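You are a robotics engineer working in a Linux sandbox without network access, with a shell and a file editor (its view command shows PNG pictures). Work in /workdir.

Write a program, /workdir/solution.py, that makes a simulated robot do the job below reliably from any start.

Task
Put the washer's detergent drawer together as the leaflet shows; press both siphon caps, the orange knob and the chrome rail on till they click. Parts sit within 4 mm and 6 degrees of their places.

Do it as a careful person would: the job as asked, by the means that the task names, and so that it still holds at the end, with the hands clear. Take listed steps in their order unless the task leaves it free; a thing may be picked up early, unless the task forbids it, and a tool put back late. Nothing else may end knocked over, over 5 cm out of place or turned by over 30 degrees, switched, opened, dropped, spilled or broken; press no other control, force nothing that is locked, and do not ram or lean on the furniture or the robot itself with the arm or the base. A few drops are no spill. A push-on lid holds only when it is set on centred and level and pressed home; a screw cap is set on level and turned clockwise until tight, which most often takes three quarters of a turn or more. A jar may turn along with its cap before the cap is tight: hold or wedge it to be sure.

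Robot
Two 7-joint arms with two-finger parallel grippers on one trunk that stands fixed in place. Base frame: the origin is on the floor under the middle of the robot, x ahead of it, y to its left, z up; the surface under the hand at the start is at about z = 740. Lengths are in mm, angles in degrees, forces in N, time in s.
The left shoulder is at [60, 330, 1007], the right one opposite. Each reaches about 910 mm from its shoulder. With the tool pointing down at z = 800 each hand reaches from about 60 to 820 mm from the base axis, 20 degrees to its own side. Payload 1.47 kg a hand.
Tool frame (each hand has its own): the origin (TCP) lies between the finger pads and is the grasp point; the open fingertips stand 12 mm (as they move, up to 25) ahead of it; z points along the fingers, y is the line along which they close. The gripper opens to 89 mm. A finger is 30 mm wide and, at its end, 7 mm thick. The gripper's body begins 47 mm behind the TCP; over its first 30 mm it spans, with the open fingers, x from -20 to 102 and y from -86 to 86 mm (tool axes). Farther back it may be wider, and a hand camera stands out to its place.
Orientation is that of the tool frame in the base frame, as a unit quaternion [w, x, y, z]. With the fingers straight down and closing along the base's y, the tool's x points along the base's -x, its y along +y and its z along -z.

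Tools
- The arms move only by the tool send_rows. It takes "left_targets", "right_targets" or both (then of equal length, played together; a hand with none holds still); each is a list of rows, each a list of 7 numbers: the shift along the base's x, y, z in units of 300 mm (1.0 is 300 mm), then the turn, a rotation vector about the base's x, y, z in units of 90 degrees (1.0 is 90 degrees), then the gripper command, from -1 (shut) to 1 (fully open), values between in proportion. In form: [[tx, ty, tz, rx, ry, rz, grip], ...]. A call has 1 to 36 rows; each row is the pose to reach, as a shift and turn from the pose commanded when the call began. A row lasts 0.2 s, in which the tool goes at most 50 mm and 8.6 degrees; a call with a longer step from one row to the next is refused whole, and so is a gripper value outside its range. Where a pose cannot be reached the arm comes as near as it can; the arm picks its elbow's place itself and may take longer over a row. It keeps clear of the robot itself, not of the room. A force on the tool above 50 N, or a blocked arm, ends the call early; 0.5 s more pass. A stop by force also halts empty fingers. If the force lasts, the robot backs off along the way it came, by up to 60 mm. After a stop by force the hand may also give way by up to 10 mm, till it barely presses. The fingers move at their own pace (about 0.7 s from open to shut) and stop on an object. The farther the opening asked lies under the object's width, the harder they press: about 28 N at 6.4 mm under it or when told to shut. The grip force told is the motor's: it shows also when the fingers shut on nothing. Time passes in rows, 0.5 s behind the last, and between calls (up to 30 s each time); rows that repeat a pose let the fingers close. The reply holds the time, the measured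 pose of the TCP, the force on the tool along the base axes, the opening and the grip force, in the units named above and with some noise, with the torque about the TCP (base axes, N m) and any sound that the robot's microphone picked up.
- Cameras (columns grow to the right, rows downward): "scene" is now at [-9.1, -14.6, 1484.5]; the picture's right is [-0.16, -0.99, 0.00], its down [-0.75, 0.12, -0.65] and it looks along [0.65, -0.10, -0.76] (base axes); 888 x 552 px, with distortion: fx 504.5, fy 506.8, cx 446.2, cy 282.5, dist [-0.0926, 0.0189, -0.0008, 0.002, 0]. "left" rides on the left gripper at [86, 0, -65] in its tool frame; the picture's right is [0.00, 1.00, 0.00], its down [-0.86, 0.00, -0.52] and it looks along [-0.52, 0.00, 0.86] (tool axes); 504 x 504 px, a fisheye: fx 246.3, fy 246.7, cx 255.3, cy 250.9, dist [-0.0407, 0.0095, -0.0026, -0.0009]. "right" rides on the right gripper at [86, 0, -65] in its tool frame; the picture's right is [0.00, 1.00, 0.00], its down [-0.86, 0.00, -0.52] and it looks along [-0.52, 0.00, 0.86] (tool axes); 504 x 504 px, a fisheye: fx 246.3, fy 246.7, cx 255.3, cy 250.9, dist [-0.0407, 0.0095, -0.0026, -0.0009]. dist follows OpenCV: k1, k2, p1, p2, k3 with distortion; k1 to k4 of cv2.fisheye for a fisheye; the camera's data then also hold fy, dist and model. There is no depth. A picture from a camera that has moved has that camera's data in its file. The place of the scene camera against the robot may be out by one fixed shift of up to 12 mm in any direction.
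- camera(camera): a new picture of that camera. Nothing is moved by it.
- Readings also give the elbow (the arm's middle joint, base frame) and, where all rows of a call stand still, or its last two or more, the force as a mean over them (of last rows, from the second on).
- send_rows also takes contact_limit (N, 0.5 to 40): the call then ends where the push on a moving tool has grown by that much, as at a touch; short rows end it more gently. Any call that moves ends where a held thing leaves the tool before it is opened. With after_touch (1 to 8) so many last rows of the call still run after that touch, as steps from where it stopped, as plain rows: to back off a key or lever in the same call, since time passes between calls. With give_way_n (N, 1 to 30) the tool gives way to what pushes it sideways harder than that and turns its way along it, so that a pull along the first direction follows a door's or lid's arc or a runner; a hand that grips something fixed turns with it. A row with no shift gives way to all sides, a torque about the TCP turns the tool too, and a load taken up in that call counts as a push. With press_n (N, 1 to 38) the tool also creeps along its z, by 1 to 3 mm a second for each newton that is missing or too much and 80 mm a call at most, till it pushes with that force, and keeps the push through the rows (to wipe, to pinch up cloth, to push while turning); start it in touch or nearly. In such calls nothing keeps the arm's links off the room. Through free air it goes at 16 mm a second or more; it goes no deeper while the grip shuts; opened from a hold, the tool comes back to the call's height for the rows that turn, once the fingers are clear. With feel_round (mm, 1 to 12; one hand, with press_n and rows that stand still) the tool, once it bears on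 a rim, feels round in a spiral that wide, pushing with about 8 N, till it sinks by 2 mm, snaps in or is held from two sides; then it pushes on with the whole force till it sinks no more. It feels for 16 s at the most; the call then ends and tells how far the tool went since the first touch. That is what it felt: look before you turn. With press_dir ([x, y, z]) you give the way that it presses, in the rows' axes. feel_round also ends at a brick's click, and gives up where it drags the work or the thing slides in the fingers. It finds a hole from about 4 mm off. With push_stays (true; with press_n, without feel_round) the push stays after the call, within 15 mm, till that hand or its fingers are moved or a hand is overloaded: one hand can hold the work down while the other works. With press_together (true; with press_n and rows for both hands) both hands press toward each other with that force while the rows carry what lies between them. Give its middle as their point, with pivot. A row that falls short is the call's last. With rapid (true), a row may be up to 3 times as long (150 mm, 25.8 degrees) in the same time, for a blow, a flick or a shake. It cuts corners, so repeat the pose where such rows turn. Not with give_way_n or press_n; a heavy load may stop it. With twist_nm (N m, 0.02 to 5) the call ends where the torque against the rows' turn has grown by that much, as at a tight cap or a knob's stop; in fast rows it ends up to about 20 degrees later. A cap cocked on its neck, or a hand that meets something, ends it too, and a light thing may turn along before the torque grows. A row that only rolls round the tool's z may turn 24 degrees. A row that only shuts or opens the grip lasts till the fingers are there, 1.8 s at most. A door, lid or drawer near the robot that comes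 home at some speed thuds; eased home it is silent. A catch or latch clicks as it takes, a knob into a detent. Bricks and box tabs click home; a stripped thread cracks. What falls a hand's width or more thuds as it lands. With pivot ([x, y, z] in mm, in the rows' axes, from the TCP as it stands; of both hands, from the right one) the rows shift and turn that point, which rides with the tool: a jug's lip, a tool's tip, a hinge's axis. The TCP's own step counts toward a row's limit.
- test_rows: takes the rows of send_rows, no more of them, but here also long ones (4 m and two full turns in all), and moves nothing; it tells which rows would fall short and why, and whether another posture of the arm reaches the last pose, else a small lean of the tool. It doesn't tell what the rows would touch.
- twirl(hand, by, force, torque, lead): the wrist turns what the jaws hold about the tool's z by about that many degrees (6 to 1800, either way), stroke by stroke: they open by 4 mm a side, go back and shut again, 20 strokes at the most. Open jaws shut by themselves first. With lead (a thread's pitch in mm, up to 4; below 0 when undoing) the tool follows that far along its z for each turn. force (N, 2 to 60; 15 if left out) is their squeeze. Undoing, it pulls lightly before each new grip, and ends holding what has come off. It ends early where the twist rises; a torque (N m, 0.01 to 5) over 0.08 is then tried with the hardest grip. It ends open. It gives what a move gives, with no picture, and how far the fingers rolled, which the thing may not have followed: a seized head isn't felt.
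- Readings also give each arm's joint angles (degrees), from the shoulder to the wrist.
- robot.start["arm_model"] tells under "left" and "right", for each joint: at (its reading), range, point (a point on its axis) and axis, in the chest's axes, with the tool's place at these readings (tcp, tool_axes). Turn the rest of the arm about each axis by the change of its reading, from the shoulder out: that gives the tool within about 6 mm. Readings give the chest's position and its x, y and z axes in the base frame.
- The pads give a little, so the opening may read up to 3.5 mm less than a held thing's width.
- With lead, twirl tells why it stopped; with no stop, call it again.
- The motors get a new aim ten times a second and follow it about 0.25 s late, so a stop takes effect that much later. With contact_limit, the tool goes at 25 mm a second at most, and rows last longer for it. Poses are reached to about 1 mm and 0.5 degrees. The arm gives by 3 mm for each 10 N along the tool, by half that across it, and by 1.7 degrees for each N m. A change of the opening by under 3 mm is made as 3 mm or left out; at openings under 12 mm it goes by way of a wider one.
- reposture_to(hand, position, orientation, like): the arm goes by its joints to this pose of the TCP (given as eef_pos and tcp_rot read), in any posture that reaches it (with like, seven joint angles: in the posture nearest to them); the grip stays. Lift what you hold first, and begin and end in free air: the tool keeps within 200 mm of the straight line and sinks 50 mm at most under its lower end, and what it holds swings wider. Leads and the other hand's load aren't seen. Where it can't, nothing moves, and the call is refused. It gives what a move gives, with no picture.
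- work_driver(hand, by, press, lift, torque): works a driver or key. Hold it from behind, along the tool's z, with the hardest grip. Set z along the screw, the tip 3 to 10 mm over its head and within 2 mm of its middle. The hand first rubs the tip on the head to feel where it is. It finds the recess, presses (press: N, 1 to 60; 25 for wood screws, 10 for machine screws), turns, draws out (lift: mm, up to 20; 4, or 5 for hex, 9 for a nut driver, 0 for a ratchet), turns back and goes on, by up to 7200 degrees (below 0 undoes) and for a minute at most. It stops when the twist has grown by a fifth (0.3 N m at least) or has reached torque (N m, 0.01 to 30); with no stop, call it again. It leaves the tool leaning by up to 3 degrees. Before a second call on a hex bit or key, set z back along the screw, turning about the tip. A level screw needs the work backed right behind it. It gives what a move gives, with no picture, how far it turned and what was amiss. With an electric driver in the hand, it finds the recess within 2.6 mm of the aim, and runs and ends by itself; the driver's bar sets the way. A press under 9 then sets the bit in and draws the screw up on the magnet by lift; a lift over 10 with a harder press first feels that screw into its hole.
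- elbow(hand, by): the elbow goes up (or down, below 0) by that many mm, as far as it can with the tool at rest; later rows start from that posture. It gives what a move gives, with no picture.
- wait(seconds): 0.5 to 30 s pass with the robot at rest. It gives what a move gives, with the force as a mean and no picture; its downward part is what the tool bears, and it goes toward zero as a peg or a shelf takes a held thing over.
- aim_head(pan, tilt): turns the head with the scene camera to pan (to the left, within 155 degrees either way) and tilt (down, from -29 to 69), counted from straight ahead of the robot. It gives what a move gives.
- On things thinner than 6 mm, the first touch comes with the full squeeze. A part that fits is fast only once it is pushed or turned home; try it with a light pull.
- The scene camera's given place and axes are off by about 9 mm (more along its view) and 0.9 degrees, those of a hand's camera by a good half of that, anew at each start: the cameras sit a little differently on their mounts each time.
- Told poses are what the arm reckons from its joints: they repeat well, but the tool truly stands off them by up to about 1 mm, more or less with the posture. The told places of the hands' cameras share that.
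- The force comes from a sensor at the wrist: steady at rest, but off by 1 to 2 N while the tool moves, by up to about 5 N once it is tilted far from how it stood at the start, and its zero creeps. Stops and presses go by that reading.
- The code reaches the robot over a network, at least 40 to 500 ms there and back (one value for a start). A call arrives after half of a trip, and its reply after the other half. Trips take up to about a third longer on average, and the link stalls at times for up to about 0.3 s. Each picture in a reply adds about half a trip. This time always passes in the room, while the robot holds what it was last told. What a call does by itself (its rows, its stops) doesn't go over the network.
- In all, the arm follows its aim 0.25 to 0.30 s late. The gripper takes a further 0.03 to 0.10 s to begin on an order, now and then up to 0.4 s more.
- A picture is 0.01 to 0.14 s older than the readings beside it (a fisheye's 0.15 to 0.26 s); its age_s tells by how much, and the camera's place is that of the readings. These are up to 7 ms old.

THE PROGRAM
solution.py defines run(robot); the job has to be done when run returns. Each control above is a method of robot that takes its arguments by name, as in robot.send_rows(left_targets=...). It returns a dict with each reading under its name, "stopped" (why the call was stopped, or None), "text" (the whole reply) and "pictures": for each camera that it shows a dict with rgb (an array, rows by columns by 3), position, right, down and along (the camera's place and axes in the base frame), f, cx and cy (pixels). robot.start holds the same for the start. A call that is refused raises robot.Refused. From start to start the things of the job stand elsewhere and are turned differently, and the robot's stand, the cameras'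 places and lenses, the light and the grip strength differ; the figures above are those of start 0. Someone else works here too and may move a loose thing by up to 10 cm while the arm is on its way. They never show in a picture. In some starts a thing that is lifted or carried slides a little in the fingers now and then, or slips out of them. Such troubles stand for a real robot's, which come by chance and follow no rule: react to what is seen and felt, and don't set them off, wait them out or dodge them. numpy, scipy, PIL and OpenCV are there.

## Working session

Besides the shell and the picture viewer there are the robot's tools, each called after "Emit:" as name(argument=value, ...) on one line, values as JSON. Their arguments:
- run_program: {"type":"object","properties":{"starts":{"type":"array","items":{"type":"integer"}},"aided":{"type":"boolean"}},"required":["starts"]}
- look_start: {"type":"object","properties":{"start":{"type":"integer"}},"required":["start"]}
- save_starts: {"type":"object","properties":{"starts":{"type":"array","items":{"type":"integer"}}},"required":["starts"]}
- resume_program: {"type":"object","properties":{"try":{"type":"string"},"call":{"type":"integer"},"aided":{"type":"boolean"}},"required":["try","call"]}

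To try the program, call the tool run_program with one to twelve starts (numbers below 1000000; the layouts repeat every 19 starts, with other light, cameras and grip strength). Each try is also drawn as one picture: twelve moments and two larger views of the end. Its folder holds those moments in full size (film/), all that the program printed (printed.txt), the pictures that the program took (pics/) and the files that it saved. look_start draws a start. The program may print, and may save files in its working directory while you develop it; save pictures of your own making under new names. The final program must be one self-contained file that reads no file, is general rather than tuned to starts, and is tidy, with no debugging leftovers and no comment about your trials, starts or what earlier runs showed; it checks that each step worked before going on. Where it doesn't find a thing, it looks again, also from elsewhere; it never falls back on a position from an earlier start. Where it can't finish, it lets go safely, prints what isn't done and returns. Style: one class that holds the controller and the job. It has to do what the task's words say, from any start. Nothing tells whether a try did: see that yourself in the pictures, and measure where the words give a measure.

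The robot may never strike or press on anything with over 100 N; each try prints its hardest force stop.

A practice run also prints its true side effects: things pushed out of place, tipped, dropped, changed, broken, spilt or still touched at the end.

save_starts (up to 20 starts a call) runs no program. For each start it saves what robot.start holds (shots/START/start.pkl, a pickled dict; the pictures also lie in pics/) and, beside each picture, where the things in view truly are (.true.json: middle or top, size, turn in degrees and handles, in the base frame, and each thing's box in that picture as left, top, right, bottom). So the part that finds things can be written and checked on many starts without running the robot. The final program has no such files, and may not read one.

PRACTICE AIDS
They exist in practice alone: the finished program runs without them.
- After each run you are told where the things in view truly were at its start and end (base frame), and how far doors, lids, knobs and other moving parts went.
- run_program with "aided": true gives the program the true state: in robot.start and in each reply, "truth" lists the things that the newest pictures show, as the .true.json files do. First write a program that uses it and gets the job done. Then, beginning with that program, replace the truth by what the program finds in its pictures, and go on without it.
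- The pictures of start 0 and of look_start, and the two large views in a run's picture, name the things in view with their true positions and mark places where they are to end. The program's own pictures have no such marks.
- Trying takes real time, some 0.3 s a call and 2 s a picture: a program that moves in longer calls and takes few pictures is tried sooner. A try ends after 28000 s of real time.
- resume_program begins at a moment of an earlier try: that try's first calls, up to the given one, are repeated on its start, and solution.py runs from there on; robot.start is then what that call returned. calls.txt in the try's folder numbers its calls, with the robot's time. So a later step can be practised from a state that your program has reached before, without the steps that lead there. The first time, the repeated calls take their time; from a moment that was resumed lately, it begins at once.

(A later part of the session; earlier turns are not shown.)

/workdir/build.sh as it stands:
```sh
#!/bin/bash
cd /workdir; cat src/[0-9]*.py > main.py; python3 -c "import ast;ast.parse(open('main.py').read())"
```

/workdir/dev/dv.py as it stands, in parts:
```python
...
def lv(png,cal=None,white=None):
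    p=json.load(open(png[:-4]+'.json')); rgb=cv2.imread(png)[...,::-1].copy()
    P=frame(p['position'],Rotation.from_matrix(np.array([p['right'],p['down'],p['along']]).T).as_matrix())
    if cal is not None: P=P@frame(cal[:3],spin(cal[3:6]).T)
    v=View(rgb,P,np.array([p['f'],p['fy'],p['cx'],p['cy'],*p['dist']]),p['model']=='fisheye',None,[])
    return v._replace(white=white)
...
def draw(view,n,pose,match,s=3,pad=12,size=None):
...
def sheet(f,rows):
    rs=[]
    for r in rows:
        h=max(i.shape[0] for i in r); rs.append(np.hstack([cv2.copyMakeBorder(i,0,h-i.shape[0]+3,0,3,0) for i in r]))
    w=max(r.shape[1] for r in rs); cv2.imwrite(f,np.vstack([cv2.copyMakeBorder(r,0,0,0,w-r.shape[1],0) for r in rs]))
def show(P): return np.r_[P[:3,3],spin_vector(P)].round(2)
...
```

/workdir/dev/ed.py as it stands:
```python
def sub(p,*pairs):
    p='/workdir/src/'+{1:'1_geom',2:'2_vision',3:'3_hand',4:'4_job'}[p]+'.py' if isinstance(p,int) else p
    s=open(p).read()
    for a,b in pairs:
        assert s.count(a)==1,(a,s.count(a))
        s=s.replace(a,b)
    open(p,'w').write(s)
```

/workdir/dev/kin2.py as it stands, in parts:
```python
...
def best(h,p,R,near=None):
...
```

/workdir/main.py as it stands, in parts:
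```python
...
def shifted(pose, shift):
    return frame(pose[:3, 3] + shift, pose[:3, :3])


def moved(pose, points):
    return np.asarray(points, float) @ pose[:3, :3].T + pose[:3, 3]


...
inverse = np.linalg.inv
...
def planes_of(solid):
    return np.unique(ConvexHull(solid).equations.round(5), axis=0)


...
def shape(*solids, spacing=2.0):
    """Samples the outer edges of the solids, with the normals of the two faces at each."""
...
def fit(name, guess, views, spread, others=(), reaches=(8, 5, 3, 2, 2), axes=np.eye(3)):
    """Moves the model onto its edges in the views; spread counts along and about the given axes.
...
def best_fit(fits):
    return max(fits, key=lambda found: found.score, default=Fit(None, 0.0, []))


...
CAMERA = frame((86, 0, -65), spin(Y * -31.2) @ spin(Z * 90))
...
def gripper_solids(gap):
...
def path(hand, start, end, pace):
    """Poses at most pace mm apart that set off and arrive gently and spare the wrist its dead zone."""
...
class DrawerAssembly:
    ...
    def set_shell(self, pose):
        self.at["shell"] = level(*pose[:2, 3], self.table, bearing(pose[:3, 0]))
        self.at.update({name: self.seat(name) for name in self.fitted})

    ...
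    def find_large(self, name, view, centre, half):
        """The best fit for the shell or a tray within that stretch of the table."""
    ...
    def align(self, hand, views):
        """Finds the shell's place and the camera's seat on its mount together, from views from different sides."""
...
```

Emit:
run_program(starts=[122,123,124,125,126,128])

```text
start 122: the program ran to its end; ended at 724 s after 389 calls; force stops 0; side effects: none; picture: runs/024_start122/film.png
truly, at the start (base frame, mm): detergent drawer shell middle [608.0, -16.0, 769.0], turned 98.0 degrees; liquid gate middle [684.0, 172.0, 775.0], turned -87.0 degrees; drawer divider middle [677.0, 292.0, 775.0], turned -87.0 degrees; prewash insert middle [551.0, -210.0, 773.0], turned -83.0 degrees; softener cover middle [567.0, -344.0, 756.0], turned 7.0 degrees; drawer front panel middle [692.0, -263.0, 782.0], turned -83.0 degrees; blue siphon cap middle [602.0, 159.0, 757.0], turned -60.0 degrees; pink siphon cap middle [572.0, 217.0, 757.0], turned -73.0 degrees; release knob middle [567.0, 296.0, 752.0], turned -87.0 degrees; chrome grip rail middle [629.0, -271.0, 751.0], turned -83.0 degrees; drawer front tray middle [614.0, -273.0, 749.0], turned -83.0 degrees; drawer insert tray middle [621.0, 228.0, 749.0], turned -87.0 degrees
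truly, at the end (base frame, mm): detergent drawer shell middle [355.0, 4.0, 769.0], turned 0.0 degrees; liquid gate middle [306.0, 8.0, 775.0], turned 0.0 degrees; drawer divider middle [407.0, 25.0, 775.0], turned 0.0 degrees; prewash insert middle [408.0, -52.0, 773.0], turned 0.0 degrees; softener cover middle [359.0, -40.0, 794.0], turned 0.0 degrees; drawer front panel middle [355.0, -99.0, 782.0], turned 0.0 degrees; blue siphon cap middle [358.0, 73.0, 779.0], turned 99.0 degrees; pink siphon cap middle [408.0, 73.0, 779.0], turned 98.0 degrees; release knob middle [306.0, 90.0, 798.0], turned -52.0 degrees; chrome grip rail middle [355.0, -103.0, 822.0], turned 0.0 degrees; drawer front tray middle [613.0, -273.0, 749.0], turned -83.0 degrees; drawer insert tray middle [620.0, 228.0, 749.0], turned -87.0 degrees; hand towel middle [566.0, -709.0, 1173.0], its own corners [[445.0, -712.0, 1045.0], [684.0, -719.0, 1047.0], [682.0, -696.0, 1055.0], [448.0, -701.0, 1056.0]], 6% lying open
The drawer is put together.

start 123: the program ran to its end; ended at 649 s after 345 calls; force stops 0; side effects: none; picture: runs/024_start123/film.png
truly, at the start (base frame, mm): detergent drawer shell middle [577.0, -95.0, 769.0], turned -96.0 degrees; liquid gate middle [727.0, 147.0, 775.0], turned -93.0 degrees; drawer divider middle [733.0, 267.0, 775.0], turned -93.0 degrees; prewash insert middle [611.0, -286.0, 773.0], turned -93.0 degrees; softener cover middle [603.0, -421.0, 756.0], turned -3.0 degrees; drawer front panel middle [740.0, -364.0, 782.0], turned -93.0 degrees; blue siphon cap middle [687.0, 222.0, 757.0], turned 55.0 degrees; pink siphon cap middle [594.0, 187.0, 757.0], turned -43.0 degrees; release knob middle [624.0, 282.0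, 752.0], turned -93.0 degrees; chrome grip rail middle [676.0, -360.0, 751.0], turned -93.0 degrees; drawer insert tray middle [670.0, 210.0, 749.0], turned -93.0 degrees; drawer front tray middle [661.0, -360.0, 749.0], turned -93.0 degrees
truly, at the end (base frame, mm): detergent drawer shell middle [389.0, -9.0, 769.0], turned 0.0 degrees; liquid gate middle [340.0, -5.0, 775.0], turned 0.0 degrees; drawer divider middle [442.0, 12.0, 775.0], turned 0.0 degrees; prewash insert middle [441.0, -65.0, 773.0], turned 1.0 degrees; softener cover middle [392.0, -53.0, 794.0], turned 0.0 degrees; drawer front panel middle [388.0, -111.0, 782.0], turned 0.0 degrees; blue siphon cap middle [392.0, 60.0, 779.0], turned 79.0 degrees; pink siphon cap middle [441.0, 60.0, 779.0], turned 94.0 degrees; release knob middle [339.0, 77.0, 798.0], turned -33.0 degrees; chrome grip rail middle [388.0, -114.0, 822.0], turned 0.0 degrees; drawer front tray middle [662.0, -360.0, 749.0], turned -94.0 degrees; drawer insert tray middle [671.0, 210.0, 749.0], turned -93.0 degrees
The drawer is put together.

start 124: the program ran to its end; ended at 145 s after 70 calls; force stops 0; side effects: none; picture: runs/024_start124/film.png
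truly, at the start (base frame, mm): detergent drawer shell middle [585.0, -130.0, 769.0], turned -90.0 degrees; liquid gate middle [680.0, 67.0, 775.0], turned -83.0 degrees; drawer divider middle [665.0, 186.0, 775.0], turned -83.0 degrees; prewash insert middle [560.0, -291.0, 773.0], turned -95.0 degrees; softener cover middle [548.0, -425.0, 756.0], turned -5.0 degrees; drawer front panel middle [687.0, -373.0, 782.0], turned -95.0 degrees; blue siphon cap middle [543.0, 50.0, 756.0], turned -9.0 degrees; pink siphon cap middle [613.0, 17.0, 757.0], turned -111.0 degrees; release knob middle [555.0, 183.0, 752.0], turned -83.0 degrees; chrome grip rail middle [624.0, -367.0, 751.0], turned -95.0 degrees; drawer insert tray middle [613.0, 120.0, 749.0], turned -83.0 degrees; drawer front tray middle [609.0, -366.0, 749.0], turned -95.0 degrees
truly, at the end (base frame, mm): detergent drawer shell middle [585.0, -130.0, 769.0], turned -90.0 degrees; liquid gate middle [680.0, 67.0, 775.0], turned -83.0 degrees; drawer divider middle [665.0, 186.0, 775.0], turned -83.0 degrees; prewash insert middle [560.0, -291.0, 773.0], turned -95.0 degrees; softener cover middle [548.0, -425.0, 756.0], turned -5.0 degrees; drawer front panel middle [687.0, -373.0, 782.0], turned -95.0 degrees; blue siphon cap middle [543.0, 50.0, 756.0], turned -9.0 degrees; pink siphon cap middle [613.0, 17.0, 757.0], turned -111.0 degrees; release knob middle [555.0, 183.0, 752.0], turned -83.0 degrees; chrome grip rail middle [624.0, -367.0, 751.0], turned -95.0 degrees; drawer front tray middle [609.0, -366.0, 749.0], turned -95.0 degrees; drawer insert tray middle [613.0, 120.0, 749.0], turned -83.0 degrees
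Setback: the views of the shell do not agree.
Setback: the views of the shell do not agree.
Setback: the views of the shell do not agree.
Setback: the views of the shell do not agree.
Setback: the views of the shell do not agree.
Setback: the views of the shell do not agree.
Not done: blue cap, pink cap, gate, divider, insert, cover, knob, panel, rail.

start 125: the program ran to its end; ended at 684 s after 347 calls; force stops 0; side effects: none; picture: runs/024_start125/film.png
truly, at the start (base frame, mm): detergent drawer shell middle [640.0, -42.0, 769.0], turned 103.0 degrees; liquid gate middle [713.0, 178.0, 775.0], turned -90.0 degrees; drawer divider middle [713.0, 298.0, 775.0], turned -90.0 degrees; prewash insert middle [593.0, -239.0, 773.0], turned -82.0 degrees; softener cover middle [611.0, -373.0, 756.0], turned 8.0 degrees; drawer front panel middle [735.0, -291.0, 782.0], turned -82.0 degrees; blue siphon cap middle [635.0, 158.0, 757.0], turned -108.0 degrees; pink siphon cap middle [611.0, 214.0, 757.0], turned 151.0 degrees; release knob middle [603.0, 308.0, 752.0], turned -90.0 degrees; chrome grip rail middle [671.0, -299.0, 751.0], turned -82.0 degrees; drawer front tray middle [657.0, -301.0, 749.0], turned -82.0 degrees; drawer insert tray middle [653.0, 238.0, 749.0], turned -90.0 degrees
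truly, at the end (base frame, mm): detergent drawer shell middle [378.0, -7.0, 769.0], turned 0.0 degrees; liquid gate middle [329.0, -2.0, 775.0], turned 0.0 degrees; drawer divider middle [431.0, 15.0, 775.0], turned 0.0 degrees; prewash insert middle [430.0, -63.0, 773.0], turned 1.0 degrees; softener cover middle [381.0, -50.0, 794.0], turned 0.0 degrees; drawer front panel middle [378.0, -109.0, 782.0], turned 0.0 degrees; blue siphon cap middle [381.0, 62.0, 779.0], turned 119.0 degrees; pink siphon cap middle [431.0, 62.0, 779.0], turned 106.0 degrees; release knob middle [329.0, 80.0, 798.0], turned -52.0 degrees; chrome grip rail middle [378.0, -112.0, 822.0], turned 0.0 degrees; drawer front tray middle [657.0, -301.0, 749.0], turned -82.0 degrees; drawer insert tray middle [655.0, 236.0, 749.0], turned -88.0 degrees; hand towel middle [616.0, -709.0, 1173.0], its own corners [[495.0, -712.0, 1045.0], [734.0, -719.0, 1047.0], [732.0, -696.0, 1055.0], [498.0, -701.0, 1056.0]], 6% lying open
The drawer is put together.

start 126: the program ran to its end; ended at 872 s after 380 calls; force stops 0; side effects: none; picture: runs/024_start126/film.png
truly, at the start (base frame, mm): detergent drawer shell middle [667.0, -39.0, 769.0], turned -68.0 degrees; liquid gate middle [772.0, 173.0, 775.0], turned -90.0 degrees; drawer divider middle [773.0, 293.0, 775.0], turned -90.0 degrees; prewash insert middle [655.0, -243.0, 773.0], turned -86.0 degrees; softener cover middle [664.0, -378.0, 756.0], turned 4.0 degrees; drawer front panel middle [793.0, -304.0, 782.0], turned -86.0 degrees; blue siphon cap middle [705.0, 153.0, 757.0], turned -100.0 degrees; pink siphon cap middle [627.0, 217.0, 757.0], turned -178.0 degrees; release knob middle [663.0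, 303.0, 752.0], turned -90.0 degrees; chrome grip rail middle [729.0, -308.0, 751.0], turned -86.0 degrees; hand towel middle [666.0, -709.0, 1173.0], its own corners [[545.0, -712.0, 1045.0], [784.0, -719.0, 1047.0], [782.0, -696.0, 1055.0], [548.0, -701.0, 1056.0]], 6% lying open
truly, at the end (base frame, mm): detergent drawer shell middle [435.0, -9.0, 769.0], turned -1.0 degrees; liquid gate middle [385.0, -5.0, 775.0], turned -1.0 degrees; drawer divider middle [488.0, 11.0, 775.0], turned -1.0 degrees; prewash insert middle [486.0, -66.0, 773.0], turned -1.0 degrees; softener cover middle [437.0, -54.0, 794.0], turned -1.0 degrees; drawer front panel middle [434.0, -111.0, 782.0], turned -1.0 degrees; blue siphon cap middle [439.0, 60.0, 779.0], turned 119.0 degrees; pink siphon cap middle [488.0, 59.0, 779.0], turned 83.0 degrees; release knob middle [386.0, 77.0, 798.0], turned -57.0 degrees; chrome grip rail middle [433.0, -115.0, 822.0], turned -1.0 degrees; drawer front tray middle [717.0, -310.0, 749.0], turned -86.0 degrees; drawer insert tray middle [714.0, 233.0, 749.0], turned -90.0 degrees; hand towel middle [666.0, -709.0, 1173.0], its own corners [[545.0, -712.0, 1045.0], [784.0, -719.0, 1047.0], [782.0, -696.0, 1055.0], [548.0, -701.0, 1056.0]], 6% lying open
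Setback: the fingers did not close on the insert.
The drawer is put together.

start 128: the program ran to its end; ended at 758 s after 359 calls; force stops 0; side effects: none; picture: runs/024_start128/film.png
truly, at the start (base frame, mm): detergent drawer shell middle [630.0, 0.0, 769.0], turned 91.0 degrees; liquid gate middle [665.0, 222.0, 775.0], turned -94.0 degrees; drawer divider middle [674.0, 341.0, 775.0], turned -94.0 degrees; prewash insert middle [560.0, -169.0, 773.0], turned -96.0 degrees; softener cover middle [545.0, -303.0, 756.0], turned -6.0 degrees; drawer front panel middle [686.0, -253.0, 782.0], turned -96.0 degrees; blue siphon cap middle [510.0, 299.0, 757.0], turned -110.0 degrees; pink siphon cap middle [630.0, 315.0, 757.0], turned -134.0 degrees; release knob middle [565.0, 359.0, 752.0], turned -94.0 degrees; chrome grip rail middle [622.0, -246.0, 751.0], turned -96.0 degrees; drawer insert tray middle [609.0, 286.0, 749.0], turned -94.0 degrees; drawer front tray middle [607.0, -245.0, 749.0], turned -96.0 degrees
truly, at the end (base frame, mm): detergent drawer shell middle [364.0, -7.0, 769.0], turned 1.0 degrees; liquid gate middle [315.0, -4.0, 775.0], turned 1.0 degrees; drawer divider middle [416.0, 15.0, 775.0], turned 1.0 degrees; prewash insert middle [418.0, -62.0, 773.0], turned 1.0 degrees; softener cover middle [367.0, -51.0, 794.0], turned 0.0 degrees; drawer front panel middle [365.0, -109.0, 782.0], turned 1.0 degrees; blue siphon cap middle [366.0, 62.0, 779.0], turned 101.0 degrees; pink siphon cap middle [416.0, 63.0, 779.0], turned -53.0 degrees; release knob middle [313.0, 78.0, 798.0], turned -64.0 degrees; chrome grip rail middle [365.0, -113.0, 822.0], turned 1.0 degrees; drawer insert tray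 middle [609.0, 286.0, 749.0], turned -94.0 degrees; drawer front tray middle [607.0, -245.0, 749.0], turned -96.0 degrees; hand towel middle [566.0, -658.0, 1173.0], its own corners [[445.0, -662.0, 1045.0], [684.0, -669.0, 1047.0], [682.0, -646.0, 1055.0], [448.0, -651.0, 1056.0]], 6% lying open
Setback: the fingers did not close on the pink cap.
The drawer is put together.
```

View /workdir/runs/024_start124/film.png

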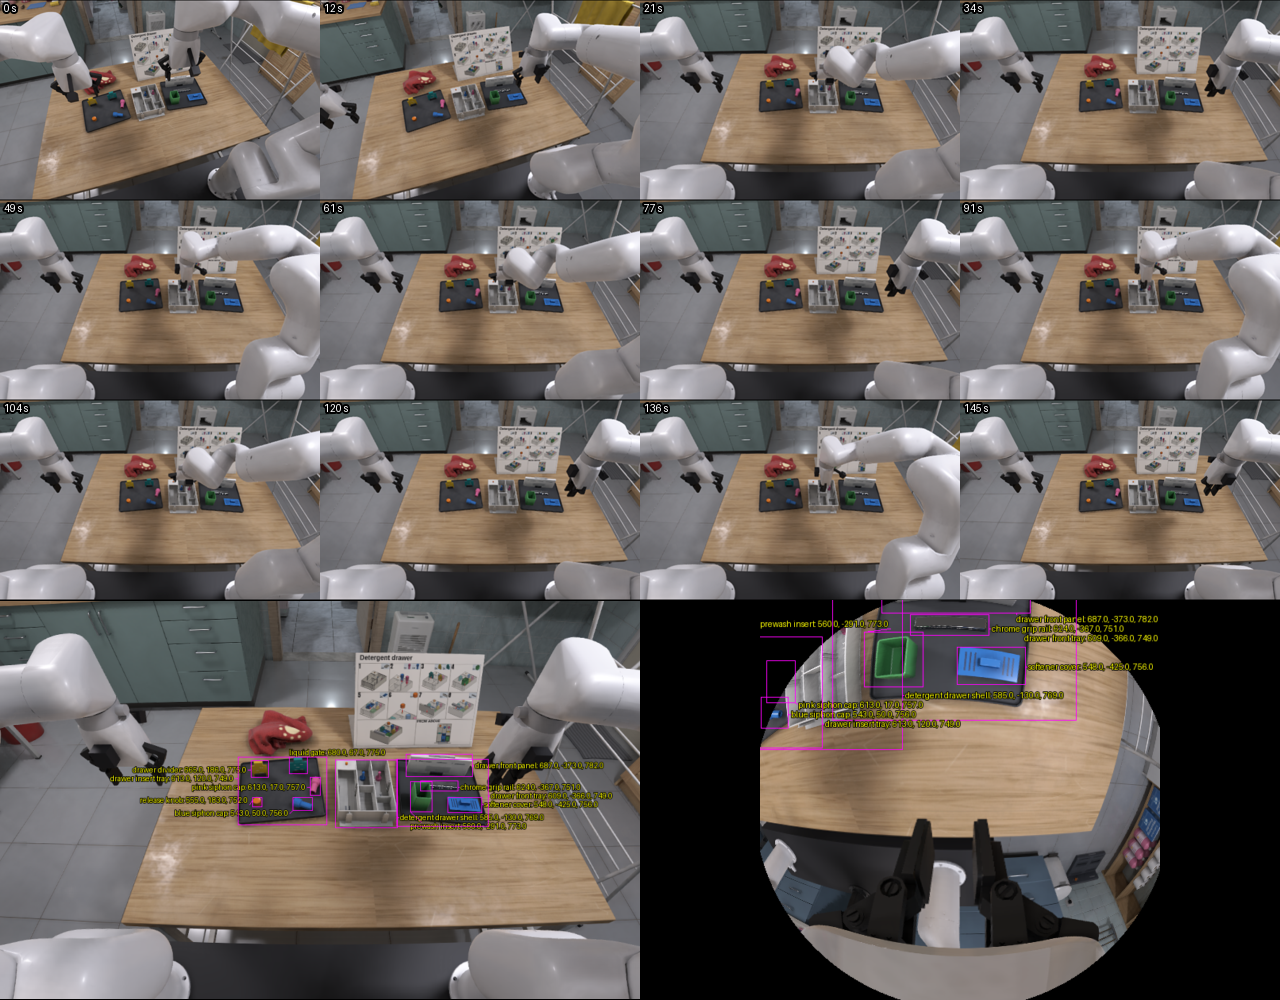

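```bash
cd /workdir && ls runs/024_start124 runs/024_start124/pics | head -70; head -30 runs/024_start124/calls.txt | cut -c1-160; cat dev/dv.py; cat dev/exam.py
```

```text
runs/024_start124:
calls.txt
film
film.png
pics
printed.txt
solution.py

runs/024_start124/pics:
000_left.json
000_left.png
000_right.json
000_right.png
000_scene.json
000_scene.png
008_scene.json
008_scene.png
011_right.json
011_right.png
015_right.json
015_right.png
023_right.json
023_right.png
025_right.json
025_right.png
029_right.json
029_right.png
037_right.json
037_right.png
039_right.json
039_right.png
043_right.json
043_right.png
051_right.json
051_right.png
053_right.json
053_right.png
057_right.json
057_right.png
065_right.json
065_right.png
067_right.json
067_right.png
071_right.json
071_right.png
078_right.json
078_right.png
081_right.json
081_right.png
085_right.json
085_right.png
1 2.3 s send_rows
2 6.5 s reposture_to
3 8.4 s send_rows
4 12.2 s reposture_to
5 13.6 s aim_head
6 13.9 s camera
7 21.5 s send_rows
8 21.7 s camera
9 27.3 s send_rows
10 29.0 s send_rows
11 29.3 s camera
12 30.5 s reposture_to
13 31.7 s send_rows
14 34.4 s send_rows
15 37.1 s reposture_to
16 39.9 s send_rows
17 40.1 s camera
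18 42.9 s send_rows
19 43.1 s camera
20 48.7 s send_rows
21 50.5 s send_rows
22 50.7 s camera
23 51.9 s reposture_to
24 53.1 s send_rows
25 56.0 s send_rows
26 58.7 s reposture_to
27 61.4 s send_rows
28 61.6 s camera
29 64.4 s send_rows
30 64.7 s camera
import sys,json,glob,pickle; sys.path.insert(0,'/workdir')
from main import *
np.set_printoptions(suppress=True,precision=2,linewidth=170)
TN={'detergent drawer shell':'shell','liquid gate':'gate','drawer divider':'divider','prewash insert':'insert','softener cover':'cover','drawer front panel':'panel','blue siphon cap':'blue cap','pink siphon cap':'pink cap','release knob':'knob','chrome grip rail':'rail','drawer front tray':'right tray','drawer insert tray':'left tray'}
def lv(png,cal=None,white=None):
    p=json.load(open(png[:-4]+'.json')); rgb=cv2.imread(png)[...,::-1].copy()
    P=frame(p['position'],Rotation.from_matrix(np.array([p['right'],p['down'],p['along']]).T).as_matrix())
    if cal is not None: P=P@frame(cal[:3],spin(cal[3:6]).T)
    v=View(rgb,P,np.array([p['f'],p['fy'],p['cx'],p['cy'],*p['dist']]),p['model']=='fisheye',None,[])
    return v._replace(white=white)
def truth(s):
    T={}
    for c in ('scene','left','right'):
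        for t in json.load(open(f'/workdir/shots/{s}/pics/000_{c}.true.json'))['things']:
            if t['name'] in TN: T[TN[t['name']]]=t
    return T
def tpose(n,t):
    P=level(0,0,0,t['yaw'])
    if 'cap' in n: P=P@frame(axes=spin(Y*-90))
    return shifted(P,np.array(t['centre'])-moved(P,SHAPES[n].centre))
def draw(view,n,pose,match,s=3,pad=12,size=None):
    px=project(view,moved(pose,SHAPES[n].corners)); lo=np.clip(px.min(0)-pad,0,view.rgb.shape[1]-30).astype(int); hi=np.maximum(px.max(0)+pad,lo+20).astype(int)
    im=view.rgb[lo[1]:hi[1],lo[0]:hi[0],::-1]
    if im.size==0: return np.zeros((20,20,3),np.uint8)
    if size: s=size/max(im.shape[:2])
    im=cv2.resize(im,None,fx=s,fy=s,interpolation=cv2.INTER_CUBIC)
    if match is not None and len(match[0]):
        r=misses(view,pose,match)
        for p,w,e in zip(project(view,moved(pose,match[0])),match[3],r):
            cv2.circle(im,tuple(np.round(((p-lo+.5)*s-.5)*8).astype(int)),8,(0,255,0) if w>.3 and abs(e)<1 else (0,0,255),-1,cv2.LINE_AA,3)
    return im
def sheet(f,rows):
    rs=[]
    for r in rows:
        h=max(i.shape[0] for i in r); rs.append(np.hstack([cv2.copyMakeBorder(i,0,h-i.shape[0]+3,0,3,0) for i in r]))
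    w=max(r.shape[1] for r in rs); cv2.imwrite(f,np.vstack([cv2.copyMakeBorder(r,0,0,0,w-r.shape[1],0) for r in rs]))
def show(P): return np.r_[P[:3,3],spin_vector(P)].round(2)
def job(run,n):
    j=DrawerAssembly.__new__(DrawerAssembly); j.__dict__.update(pickle.load(open(f'/workdir/runs/{run}/state_{n}.pkl','rb'))); j.dir=f'/workdir/runs/{run}'
    for a,b in (('fallen',set()),('missed',[]),('held',None),('fitted',[])):
        if not hasattr(j,a): setattr(j,a,b)
    if not hasattr(j,'white'):
        j.white={}
        for hand in HANDS:
            px=[]
            for f in sorted(glob.glob(f'{j.dir}/pics/0[3-7]*_{hand}.png')):
                v=lv(f); v=v._replace(pose=v.pose@j.mount[hand])
                if 200<length(v.pose[:3,3]-moved(j.at['shell'],(0,0,50)))<260: px.append(pixels_of('shell',j.at['shell'],v))
            j.white[hand]=np.median(np.vstack(px),axis=0)
    return j
def jview(j,pic,hand,gap=89,white=None):
    v=lv(f'{j.dir}/pics/{pic:03d}_{hand}.png',white=j.white[hand]); P=v.pose@inverse(CAMERA)
    return v._replace(pose=v.pose@j.mount[hand],blockers=[planes_of(moved(P,s)) for s in gripper_solids(gap)])
def load(f):
    d=pickle.load(open(f,'rb')); d['views']=[View(cv2.imdecode(v[0],1),*v[1:]) for v in d['views']]; return d
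"replays examine() offline from the pictures of a run: exam.py RUN name last_call x y"
from dv import *
class Bot:
    class Refused(Exception): pass
    start={}
def replay(run,name,last,spot):
    d=glob.glob('/workdir/runs/'+run+'*')[0]; cs=[l.split() for l in open(d+'/calls.txt') if l[0].isdigit()]; ns=[int(c[0]) for c in cs if c[3]=='camera']
    fs=[f for f in sorted(glob.glob(d+'/pics/*.png'),key=lambda f:int(f.split('/')[-1].split('_')[0])) if not f.split('/')[-1].startswith('000')]
    st=max(n for n in (int(f.split('_')[-1][:-4]) for f in glob.glob(d+'/state_*.pkl')) if n<last)
    j=DrawerAssembly(Bot); j.__dict__.update(pickle.load(open(f'{d}/state_{st}.pkl','rb'))); j.at.pop(name,None); j.fallen.add(name)
    k=ns.index(last); V=[]
    for f in fs[k-3:k+1]:
        h=f[:-4].split('_')[-1]; v=lv(f); tool=v.pose@inverse(CAMERA)
        V.append(v._replace(pose=v.pose@j.mount[h],white=j.white[h],blockers=[planes_of(moved(tool,s)) for s in gripper_solids(89)]))
    it=iter(V); j.picture=lambda c:next(it); j.travel=lambda *a,**k:0; j.make_way=lambda *a:0; j.above=lambda h,p:p
    print([p.round() for p in j.sightings(name,V[0],spot)]); t=time.process_time()
    ok=j.examine(name,spot); print(ok,time.process_time()-t)
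    if ok:
        f=fit(name,j.at[name],V,LOOSE,j.planes(name)); print(round(f.score,2),j.middle(name).round(1),j.at[name][:3,:3].T.round(2).tolist())
        sheet('/tmp/m.png',[[draw(v,name,f.pose,m,size=260) for v,m in zip(V,f.matches)]])
    return j,V
import time
if __name__=='__main__':
    a=sys.argv; j,V=replay(a[1],a[2],int(a[3]),np.array([float(a[4]),float(a[5]),770]))
    j.reading={f'{h}_{k}':v for h in HANDS for k,v in (('eef_pos',PARKED[h]),('tcp_rot',[0,1,0,0]))}; t=time.process_time()
    try: g=j.choose_grasp(a[2],HANDS); print(g and (g.hand,g.then,round(g.cost),posture(g.tool).round(),g.width,g.opening))
    except Setback as e: print(e)
    print(time.process_time()-t)
```

```bash
cd /workdir && cat > dev/al.py <<'E'
from dv import *
class Bot:
    class Refused(Exception): pass
    start={}
d='/workdir/runs/024_start124/pics/'
def hv(f,gap):
    v=lv(d+f); tool=v.pose@inverse(CAMERA)
    return v._replace(blockers=[planes_of(moved(tool,s)) for s in gripper_solids(gap)])
j=DrawerAssembly(Bot)
s=lv(d+'008_scene.png'); f=j.find_large('shell',s,(530,0),(290,320)); print('scene',f.score,show(f.pose)); j.set_shell(f.pose)
rows=[]
for a,b in (('011_right.png','015_right.png'),('025_right.png','029_right.png')):
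    v1,v2=hv(a,89),hv(b,24)
    f=j.find_large('shell',v1,j.at['shell'][:3,3],(125,125)); print('hand',f.score,show(f.pose)); j.set_shell(f.pose)
    singles=[fit("shell", j.at["shell"], [view], (15, 15, 15, 2, 2, 5), reaches=(16, 8, 5, 3, 2)) for view in (v1,v2)]
    for s in singles: print(round(s.score,2),show(s.pose))
    rows.append([draw(v,'shell',s.pose,s.matches[0],size=480) for v,s in zip((v1,v2),singles)])
    try: j.align('right',[v1,v2]); print(show(j.mount['right']))
    except Setback as e: print(e)
sheet('/tmp/m.png',rows[:1])
E
cd dev && python3 al.py
```

```text
scene 0.9798801741943796 [ 607.19 -128.04  740.     -0.     -0.    -90.01]
hand 0.9426201019721036 [ 598.14 -123.97  740.      0.      0.    -89.97]
0.95 [ 598.36 -124.08  746.14    0.07   -0.56  -89.97]
0.44 [ 597.64 -134.34  741.72   -1.84   -1.05  -89.39]
the views of the shell do not agree
hand 0.9554550554846915 [ 598.38 -124.15  740.      0.      0.    -89.98]
0.95 [ 598.4  -124.18  745.71   -0.25   -0.8   -89.98]
0.45 [ 597.81 -134.53  741.86   -1.04   -1.21  -89.95]
the views of the shell do not agree
```

View /tmp/m.png

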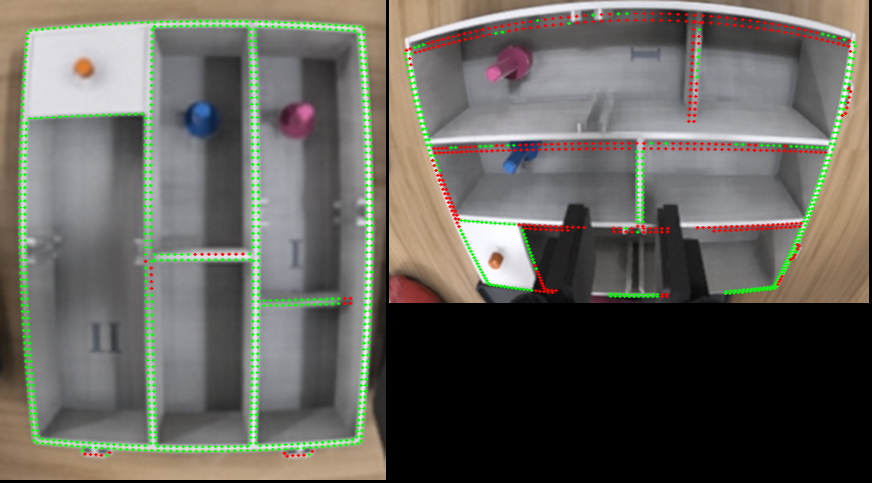

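```bash
cd /workdir && python3 - <<'E'
import sys; sys.path.insert(0,'dev')
from ed import sub
sub(2,('''def from_above(''','''def first_sure(fits):
    """The first fit that leaves no doubt, or else the best."""
    doubtful = []
    for found in fits:
        if found.score >= SURE:
            return found
        doubtful.append(found)
    return best_fit(doubtful)


def from_above('''),
('''Patch = namedtuple("Patch", "view mask corner middle spot")
''','''Patch = namedtuple("Patch", "view mask corner middle spot")
PLAUSIBLE, SURE = 0.55, 0.75  # scores of a fit
'''))
sub(4,('''PLAUSIBLE, SURE = 0.55, 0.75  # scores of a fit
''',''),
('''        singles = [fit("shell", self.at["shell"], [view], (15, 15, 15, 2, 2, 5), reaches=(16, 8, 5, 3, 2))
                   for view in views]
''','''        guesses = [shifted(self.at["shell"], step) for step in product((0, 9, -9), repeat=3)]
        singles = [first_sure(fit("shell", guess, [view], (15, 15, 15, 2, 2, 5), reaches=(16, 8, 5, 3, 2))
                              for guess in guesses) for view in views]
'''))
E
./build.sh
cat > dev/al2.py <<'E'
"replays survey + first align of every recorded run"
from dv import *
import main, time
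class Bot:
    class Refused(Exception): pass
    start={}
def hv(f,gap):
    v=lv(f); tool=v.pose@inverse(CAMERA)
    return v._replace(blockers=[planes_of(moved(tool,s)) for s in gripper_solids(gap)])
log=[]
old=main.first_sure
def fs(fits):
    seen=[]
    def gen():
        for f in fits: seen.append(f.score); yield f
    r=old(gen()); log.append((len(seen),round(seen[0],2),round(r.score,2))); return r
main.first_sure=fs
for d in sorted(sum((glob.glob(f'/workdir/runs/{p}*') for p in sys.argv[1:]),[])):
    fs_=[f for f in sorted(glob.glob(d+'/pics/*.png'),key=lambda f:int(f.split('/')[-1].split('_')[0])) if not f.split('/')[-1].startswith('000')]
    j=DrawerAssembly(Bot); log.clear()
    f=j.find_large('shell',lv(fs_[0]),(530,0),(290,320)); j.set_shell(f.pose); s0=f.score
    if 'scene' in fs_[2]: continue
    v1,v2=hv(fs_[1],89),hv(fs_[2],24); h=fs_[1][:-4].split('_')[-1]
    f=j.find_large('shell',v1,j.at['shell'][:3,3],(125,125)); j.set_shell(f.pose); t=time.process_time()
    try: j.align(h,[v1,v2]); r=show(j.mount[h]).round(1).tolist()
    except Setback as e: r='FAIL'
    print(d[14:],round(s0,2),round(f.score,2),[tuple(map(float,l)) for l in log],r,round(time.process_time()-t,1))
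E
cd dev && (OMP_NUM_THREADS=1 python3 al2.py 024 021 022 > /tmp/a1 & OMP_NUM_THREADS=1 python3 al2.py 017 018 >/tmp/a2; wait; cat /tmp/a1 /tmp/a2)
```

```text
021_start118 0.97 0.97 [(1.0, 0.96, 0.96), (27.0, 0.1, 0.28)] FAIL 1.1
021_start119 0.95 0.94 [(1.0, 0.94, 0.94), (1.0, 0.92, 0.92)] [-1.8, 6.2, -4.4, 0.1, 0.7, 1.0] 0.1
021_start120 0.97 0.96 [(1.0, 0.96, 0.96), (1.0, 0.86, 0.86)] [-2.6, 2.8, 5.9, -0.2, 0.0, -0.5] 0.1
021_start121 0.93 0.93 [(1.0, 0.93, 0.93), (1.0, 0.89, 0.89)] [0.5, -3.0, -6.9, -0.1, 0.4, 0.6] 0.1
022_start0 0.96 0.97 [(1.0, 0.98, 0.98), (1.0, 0.95, 0.95)] [4.2, -2.4, 11.9, -0.4, 0.3, 0.2] 0.1
022_start1 0.98 0.85 [(1.0, 0.85, 0.85), (1.0, 0.92, 0.92)] [-2.9, -0.8, 0.2, -0.3, 0.3, 0.6] 0.1
022_start2 0.92 0.94 [(1.0, 0.93, 0.93), (1.0, 0.93, 0.93)] [3.0, -0.8, -3.9, 0.4, -0.1, 0.7] 0.1
022_start3 0.96 0.97 [(1.0, 0.97, 0.97), (1.0, 0.93, 0.93)] [1.0, -8.9, -8.6, -0.5, -0.4, 0.8] 0.1
024_start122 0.94 0.94 [(1.0, 0.94, 0.94), (1.0, 0.9, 0.9)] [0.5, 4.0, -7.8, 0.1, 0.5, -0.8] 0.1
024_start123 0.95 0.97 [(1.0, 0.97, 0.97), (1.0, 0.9, 0.9)] [5.5, -0.2, 1.3, 0.3, -0.3, 0.4] 0.1
024_start124 0.98 0.94 [(1.0, 0.95, 0.95), (3.0, 0.44, 0.91)] [6.0, 4.3, 6.3, -0.4, -0.0, -0.3] 0.2
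024_start125 0.97 0.95 [(1.0, 0.95, 0.95), (1.0, 0.91, 0.91)] [-1.2, 1.9, -1.6, 0.0, -0.4, 0.7] 0.1
024_start126 0.97 0.92 [(1.0, 0.91, 0.91), (3.0, 0.57, 0.87)] [-6.7, 1.1, -12.0, -0.3, 0.2, 0.7] 0.2
024_start128 0.95 0.97 [(1.0, 0.98, 0.98), (1.0, 0.94, 0.94)] [4.1, -5.4, 0.9, 0.4, -0.1, 0.8] 0.1
017_start100 0.93 0.97 [(1.0, 0.97, 0.97), (1.0, 0.91, 0.91)] [2.3, 5.6, -2.7, -0.1, -0.1, -0.2] 0.1
017_start101 0.96 0.95 [(1.0, 0.95, 0.95), (1.0, 0.9, 0.9)] [3.3, 3.4, -0.6, -0.1, -0.5, -0.4] 0.1
017_start106 0.98 0.93 [(1.0, 0.93, 0.93), (1.0, 0.92, 0.92)] [-0.3, -1.6, -3.9, -0.1, -0.4, -0.1] 0.1
017_start108 0.94 0.97 [(1.0, 0.97, 0.97), (1.0, 0.88, 0.88)] [2.1, 7.2, -1.1, -0.3, -0.1, 0.6] 0.1
017_start110 0.93 0.95 [(1.0, 0.95, 0.95), (1.0, 0.92, 0.92)] [-3.1, 0.3, 3.3, 0.2, -0.3, 1.1] 0.1
017_start111 0.97 0.98 [(1.0, 0.98, 0.98), (1.0, 0.93, 0.93)] [-5.8, 2.1, 10.0, -0.6, -0.1, 0.8] 0.1
017_start112 0.95 0.95 [(1.0, 0.95, 0.95), (1.0, 0.87, 0.87)] [4.1, 3.8, -2.0, 0.5, 0.1, 0.4] 0.1
017_start95 0.97 0.95 [(1.0, 0.95, 0.95), (1.0, 0.93, 0.93)] [-1.4, -2.8, 0.0, 0.2, -0.2, 0.3] 0.1
017_start96 0.97 0.97 [(1.0, 0.97, 0.97), (3.0, 0.63, 0.92)] [-3.7, 7.6, -4.9, -0.4, 0.1, -0.2] 0.2
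017_start97 0.9 0.97 [(1.0, 0.97, 0.97), (1.0, 0.94, 0.94)] [-2.8, 0.8, 2.2, 0.1, 0.2, 0.9] 0.1
017_start98 0.96 0.97 [(1.0, 0.97, 0.97), (1.0, 0.94, 0.94)] [-0.8, -2.5, 9.6, -0.2, -0.3, 0.7] 0.1
017_start99 0.98 0.94 [(1.0, 0.94, 0.94), (1.0, 0.89, 0.89)] [-3.0, -0.7, 4.5, 0.4, -0.4, 0.3] 0.1
018_start113 0.96 0.96 [(1.0, 0.96, 0.96), (1.0, 0.94, 0.94)] [4.0, -4.9, 10.8, -0.3, -0.2, 0.6] 0.1
018_start114 0.96 0.97 [(1.0, 0.97, 0.97), (1.0, 0.92, 0.92)] [-4.1, 5.7, 0.7, 0.3, 0.3, -0.1] 0.1
018_start115 0.97 0.95 [(1.0, 0.95, 0.95), (1.0, 0.91, 0.91)] [0.4, -1.1, -0.6, 0.0, 0.6, -0.0] 0.1
018_start116 0.9 0.98 [(1.0, 0.98, 0.98), (1.0, 0.95, 0.95)] [0.8, -2.9, 10.4, -0.8, 0.5, -0.4] 0.1
018_start117 0.96 0.97 [(1.0, 0.97, 0.97), (1.0, 0.92, 0.92)] [-1.0, -0.4, 7.7, 0.1, 0.2, 0.9] 0.1
018_start127 0.98 0.93 [(1.0, 0.93, 0.93), (1.0, 0.92, 0.92)] [0.4, -3.1, -12.6, -0.5, 0.2, -0.2] 0.1
```

```bash
cd /workdir && cat dev/pics.py; grep -n reposture runs/024_start126/calls.txt | head -20 | tr '\n' ';'; echo; grep -n reposture runs/024_start128/calls.txt | tr '\n' ';'
```

```text
"pics.py RUN t0 t1 [size] : contact sheet of the program's pictures between two robot times"
from dv import *
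d=glob.glob('/workdir/runs/'+sys.argv[1]+'*')[0]; t0,t1=float(sys.argv[2]),float(sys.argv[3]); size=int(sys.argv[4]) if len(sys.argv)>4 else 380
calls=[l.split() for l in open(d+'/calls.txt') if l[0].isdigit()]; times=[(int(c[0]),float(c[1])) for c in calls if c[3]=='camera']
fs=[f for f in sorted(glob.glob(d+'/pics/*.png'),key=lambda f:int(f.split('/')[-1].split('_')[0])) if not f.split('/')[-1].startswith('000')]
if len(fs)!=len(times): print('mismatch',len(fs),len(times),fs[:4],times[:4])
out=[]
for f,(n,t) in zip(fs,times):
    if t0<=t<=t1:
        im=cv2.imread(f); im=cv2.resize(im,(size,size),interpolation=cv2.INTER_AREA); cv2.putText(im,f'{f.split("/")[-1][:-4]} c{n} {t:.0f}s',(2,12),0,.45,(0,255,255),1); out.append(im)
k=1520//size; sheet('/tmp/m.png',[out[i:i+k] for i in range(0,len(out),k)]); print(len(out))
2:2 6.9 s reposture_to;4:4 14.4 s reposture_to;68:68 167.1 s reposture_to;112:112 264.3 s reposture_to;203:203 475.1 s reposture_to;206:206 483.3 s reposture_to;210:210 493.9 s reposture_to;378:378 866.7 s reposture_to;380:380 871.8 s reposture_to;
1:1 3.4 s reposture_to;3:3 10.7 s reposture_to;100:100 220.9 s reposture_to;101:101 222.0 s reposture_to;149:149 322.4 s reposture_to;357:357 753.1 s reposture_to;359:359 758.0 s reposture_to;
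```

```bash
cd /workdir && sed -n 192,216p runs/024_start126/calls.txt | tr '\n' ';'; cd dev; python3 pics.py 024_start126 450 530 300; cp /tmp/m.png /tmp/m1.png; sed -n 88,104p ../runs/024_start128/calls.txt | tr '\n' ';';  python3 pics.py 024_start128 190 265 300; python3 -c "
import cv2,numpy as np
a,b=cv2.imread('/tmp/m1.png'),cv2.imread('/tmp/m.png'); w=max(a.shape[1],b.shape[1])
cv2.imwrite('/tmp/m.png',np.vstack([cv2.copyMakeBorder(i,0,0,0,w-i.shape[1],0) for i in (a,b)]))"
```

```text
192 452.4 s send_rows;193 452.8 s camera;194 457.3 s send_rows;195 457.8 s camera;196 461.2 s send_rows;197 461.7 s camera;198 466.5 s send_rows;199 466.9 s camera;200 469.5 s send_rows;201 472.1 s send_rows;202 473.7 s send_rows;203 475.1 s reposture_to;204 477.4 s send_rows;205 480.3 s send_rows;206 483.3 s reposture_to;207 486.7 s send_rows;208 487.2 s camera;209 492.0 s send_rows;210 493.9 s reposture_to;211 496.9 s send_rows;212 497.3 s camera;213 502.0 s send_rows;214 502.4 s camera;215 505.1 s send_rows;216 507.7 s send_rows;11
88 194.0 s send_rows;89 197.6 s send_rows;90 202.0 s send_rows;91 202.3 s camera;92 205.8 s send_rows;93 207.6 s send_rows;94 208.0 s camera;95 210.3 s send_rows;96 212.8 s send_rows;97 214.2 s send_rows;98 216.5 s send_rows;99 219.1 s send_rows;100 220.9 s reposture_to;101 222.0 s reposture_to;102 225.2 s send_rows;103 225.6 s camera;104 230.5 s send_rows;9
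```

View /tmp/m.png

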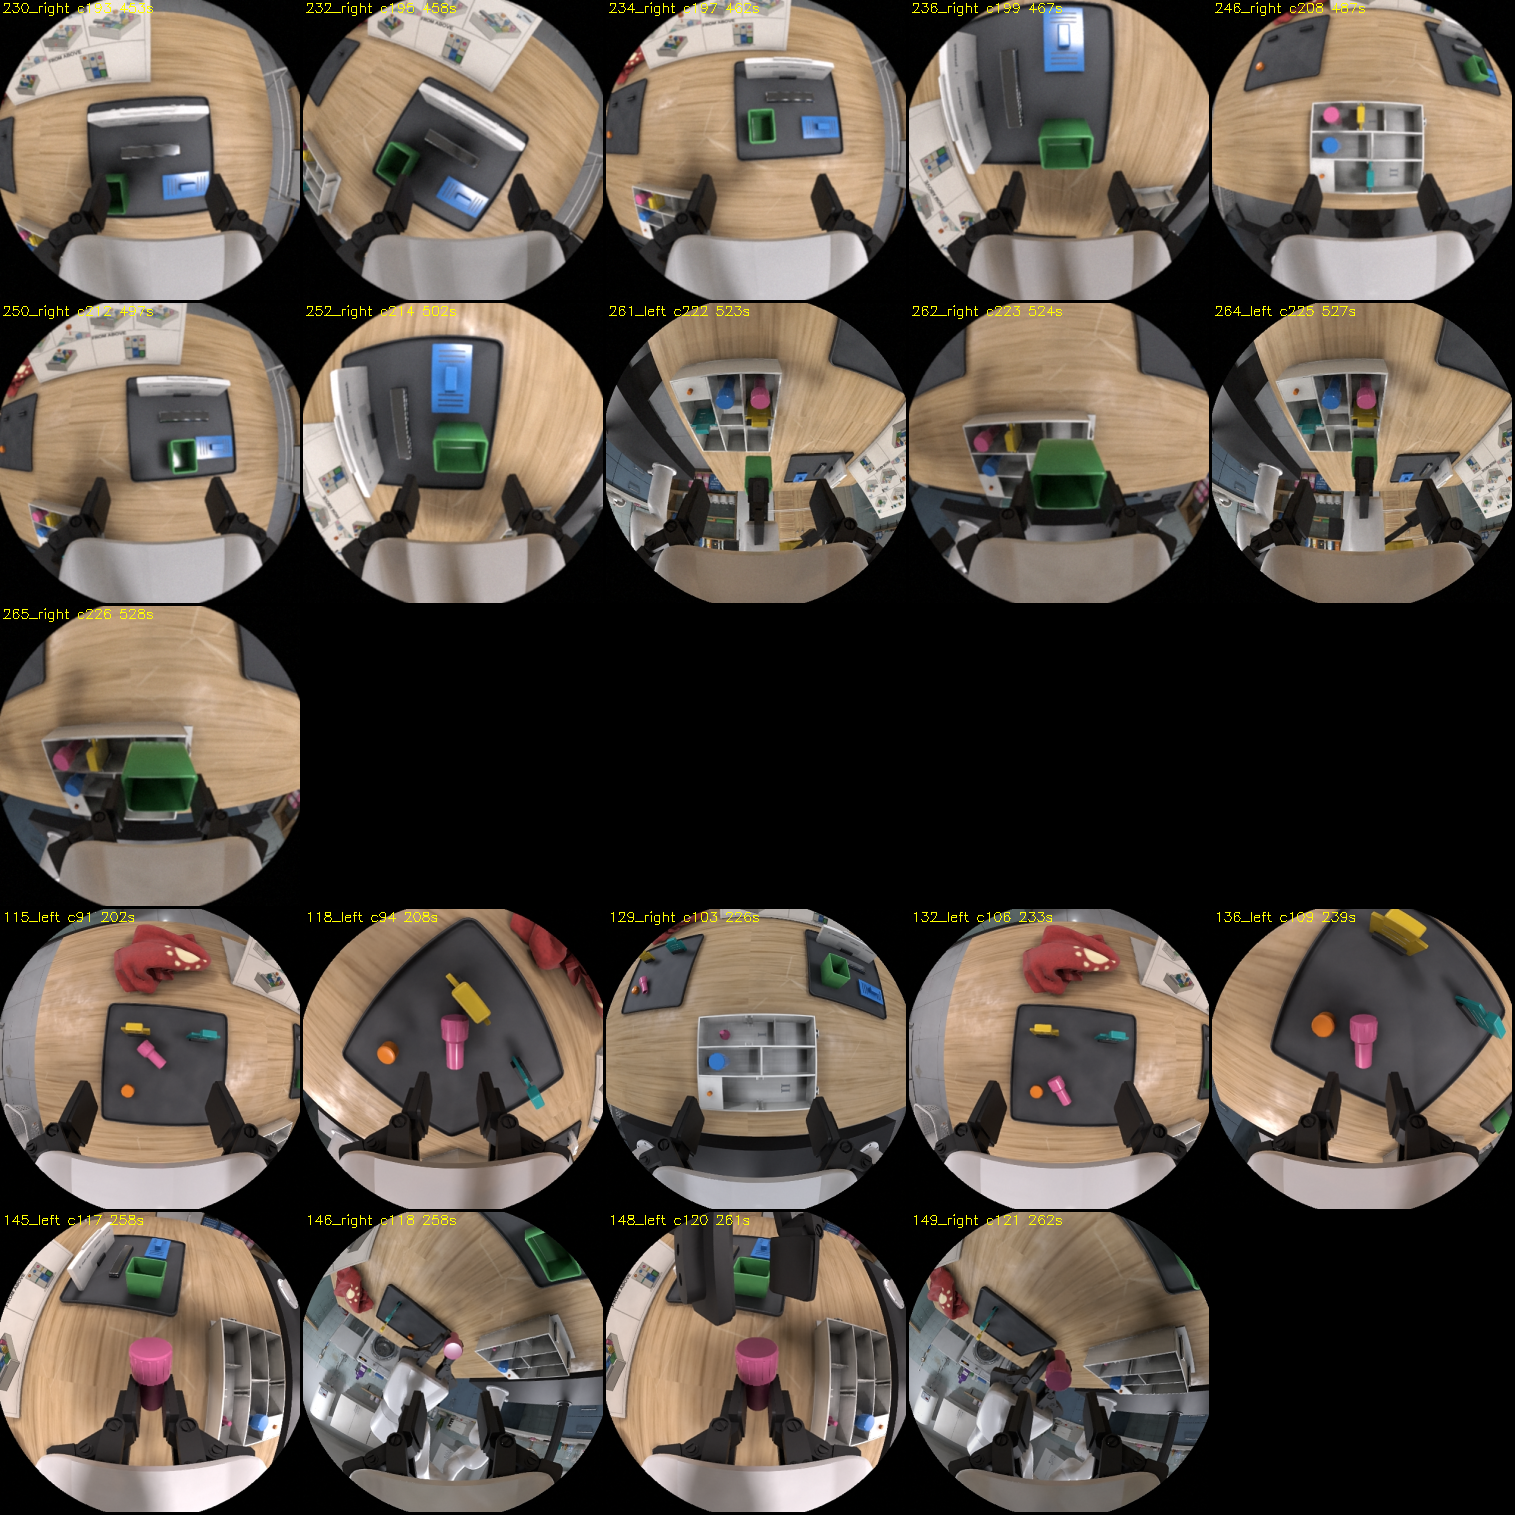

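```bash
cd /workdir && cp main.py solution.py
```

```text
(no output)
```

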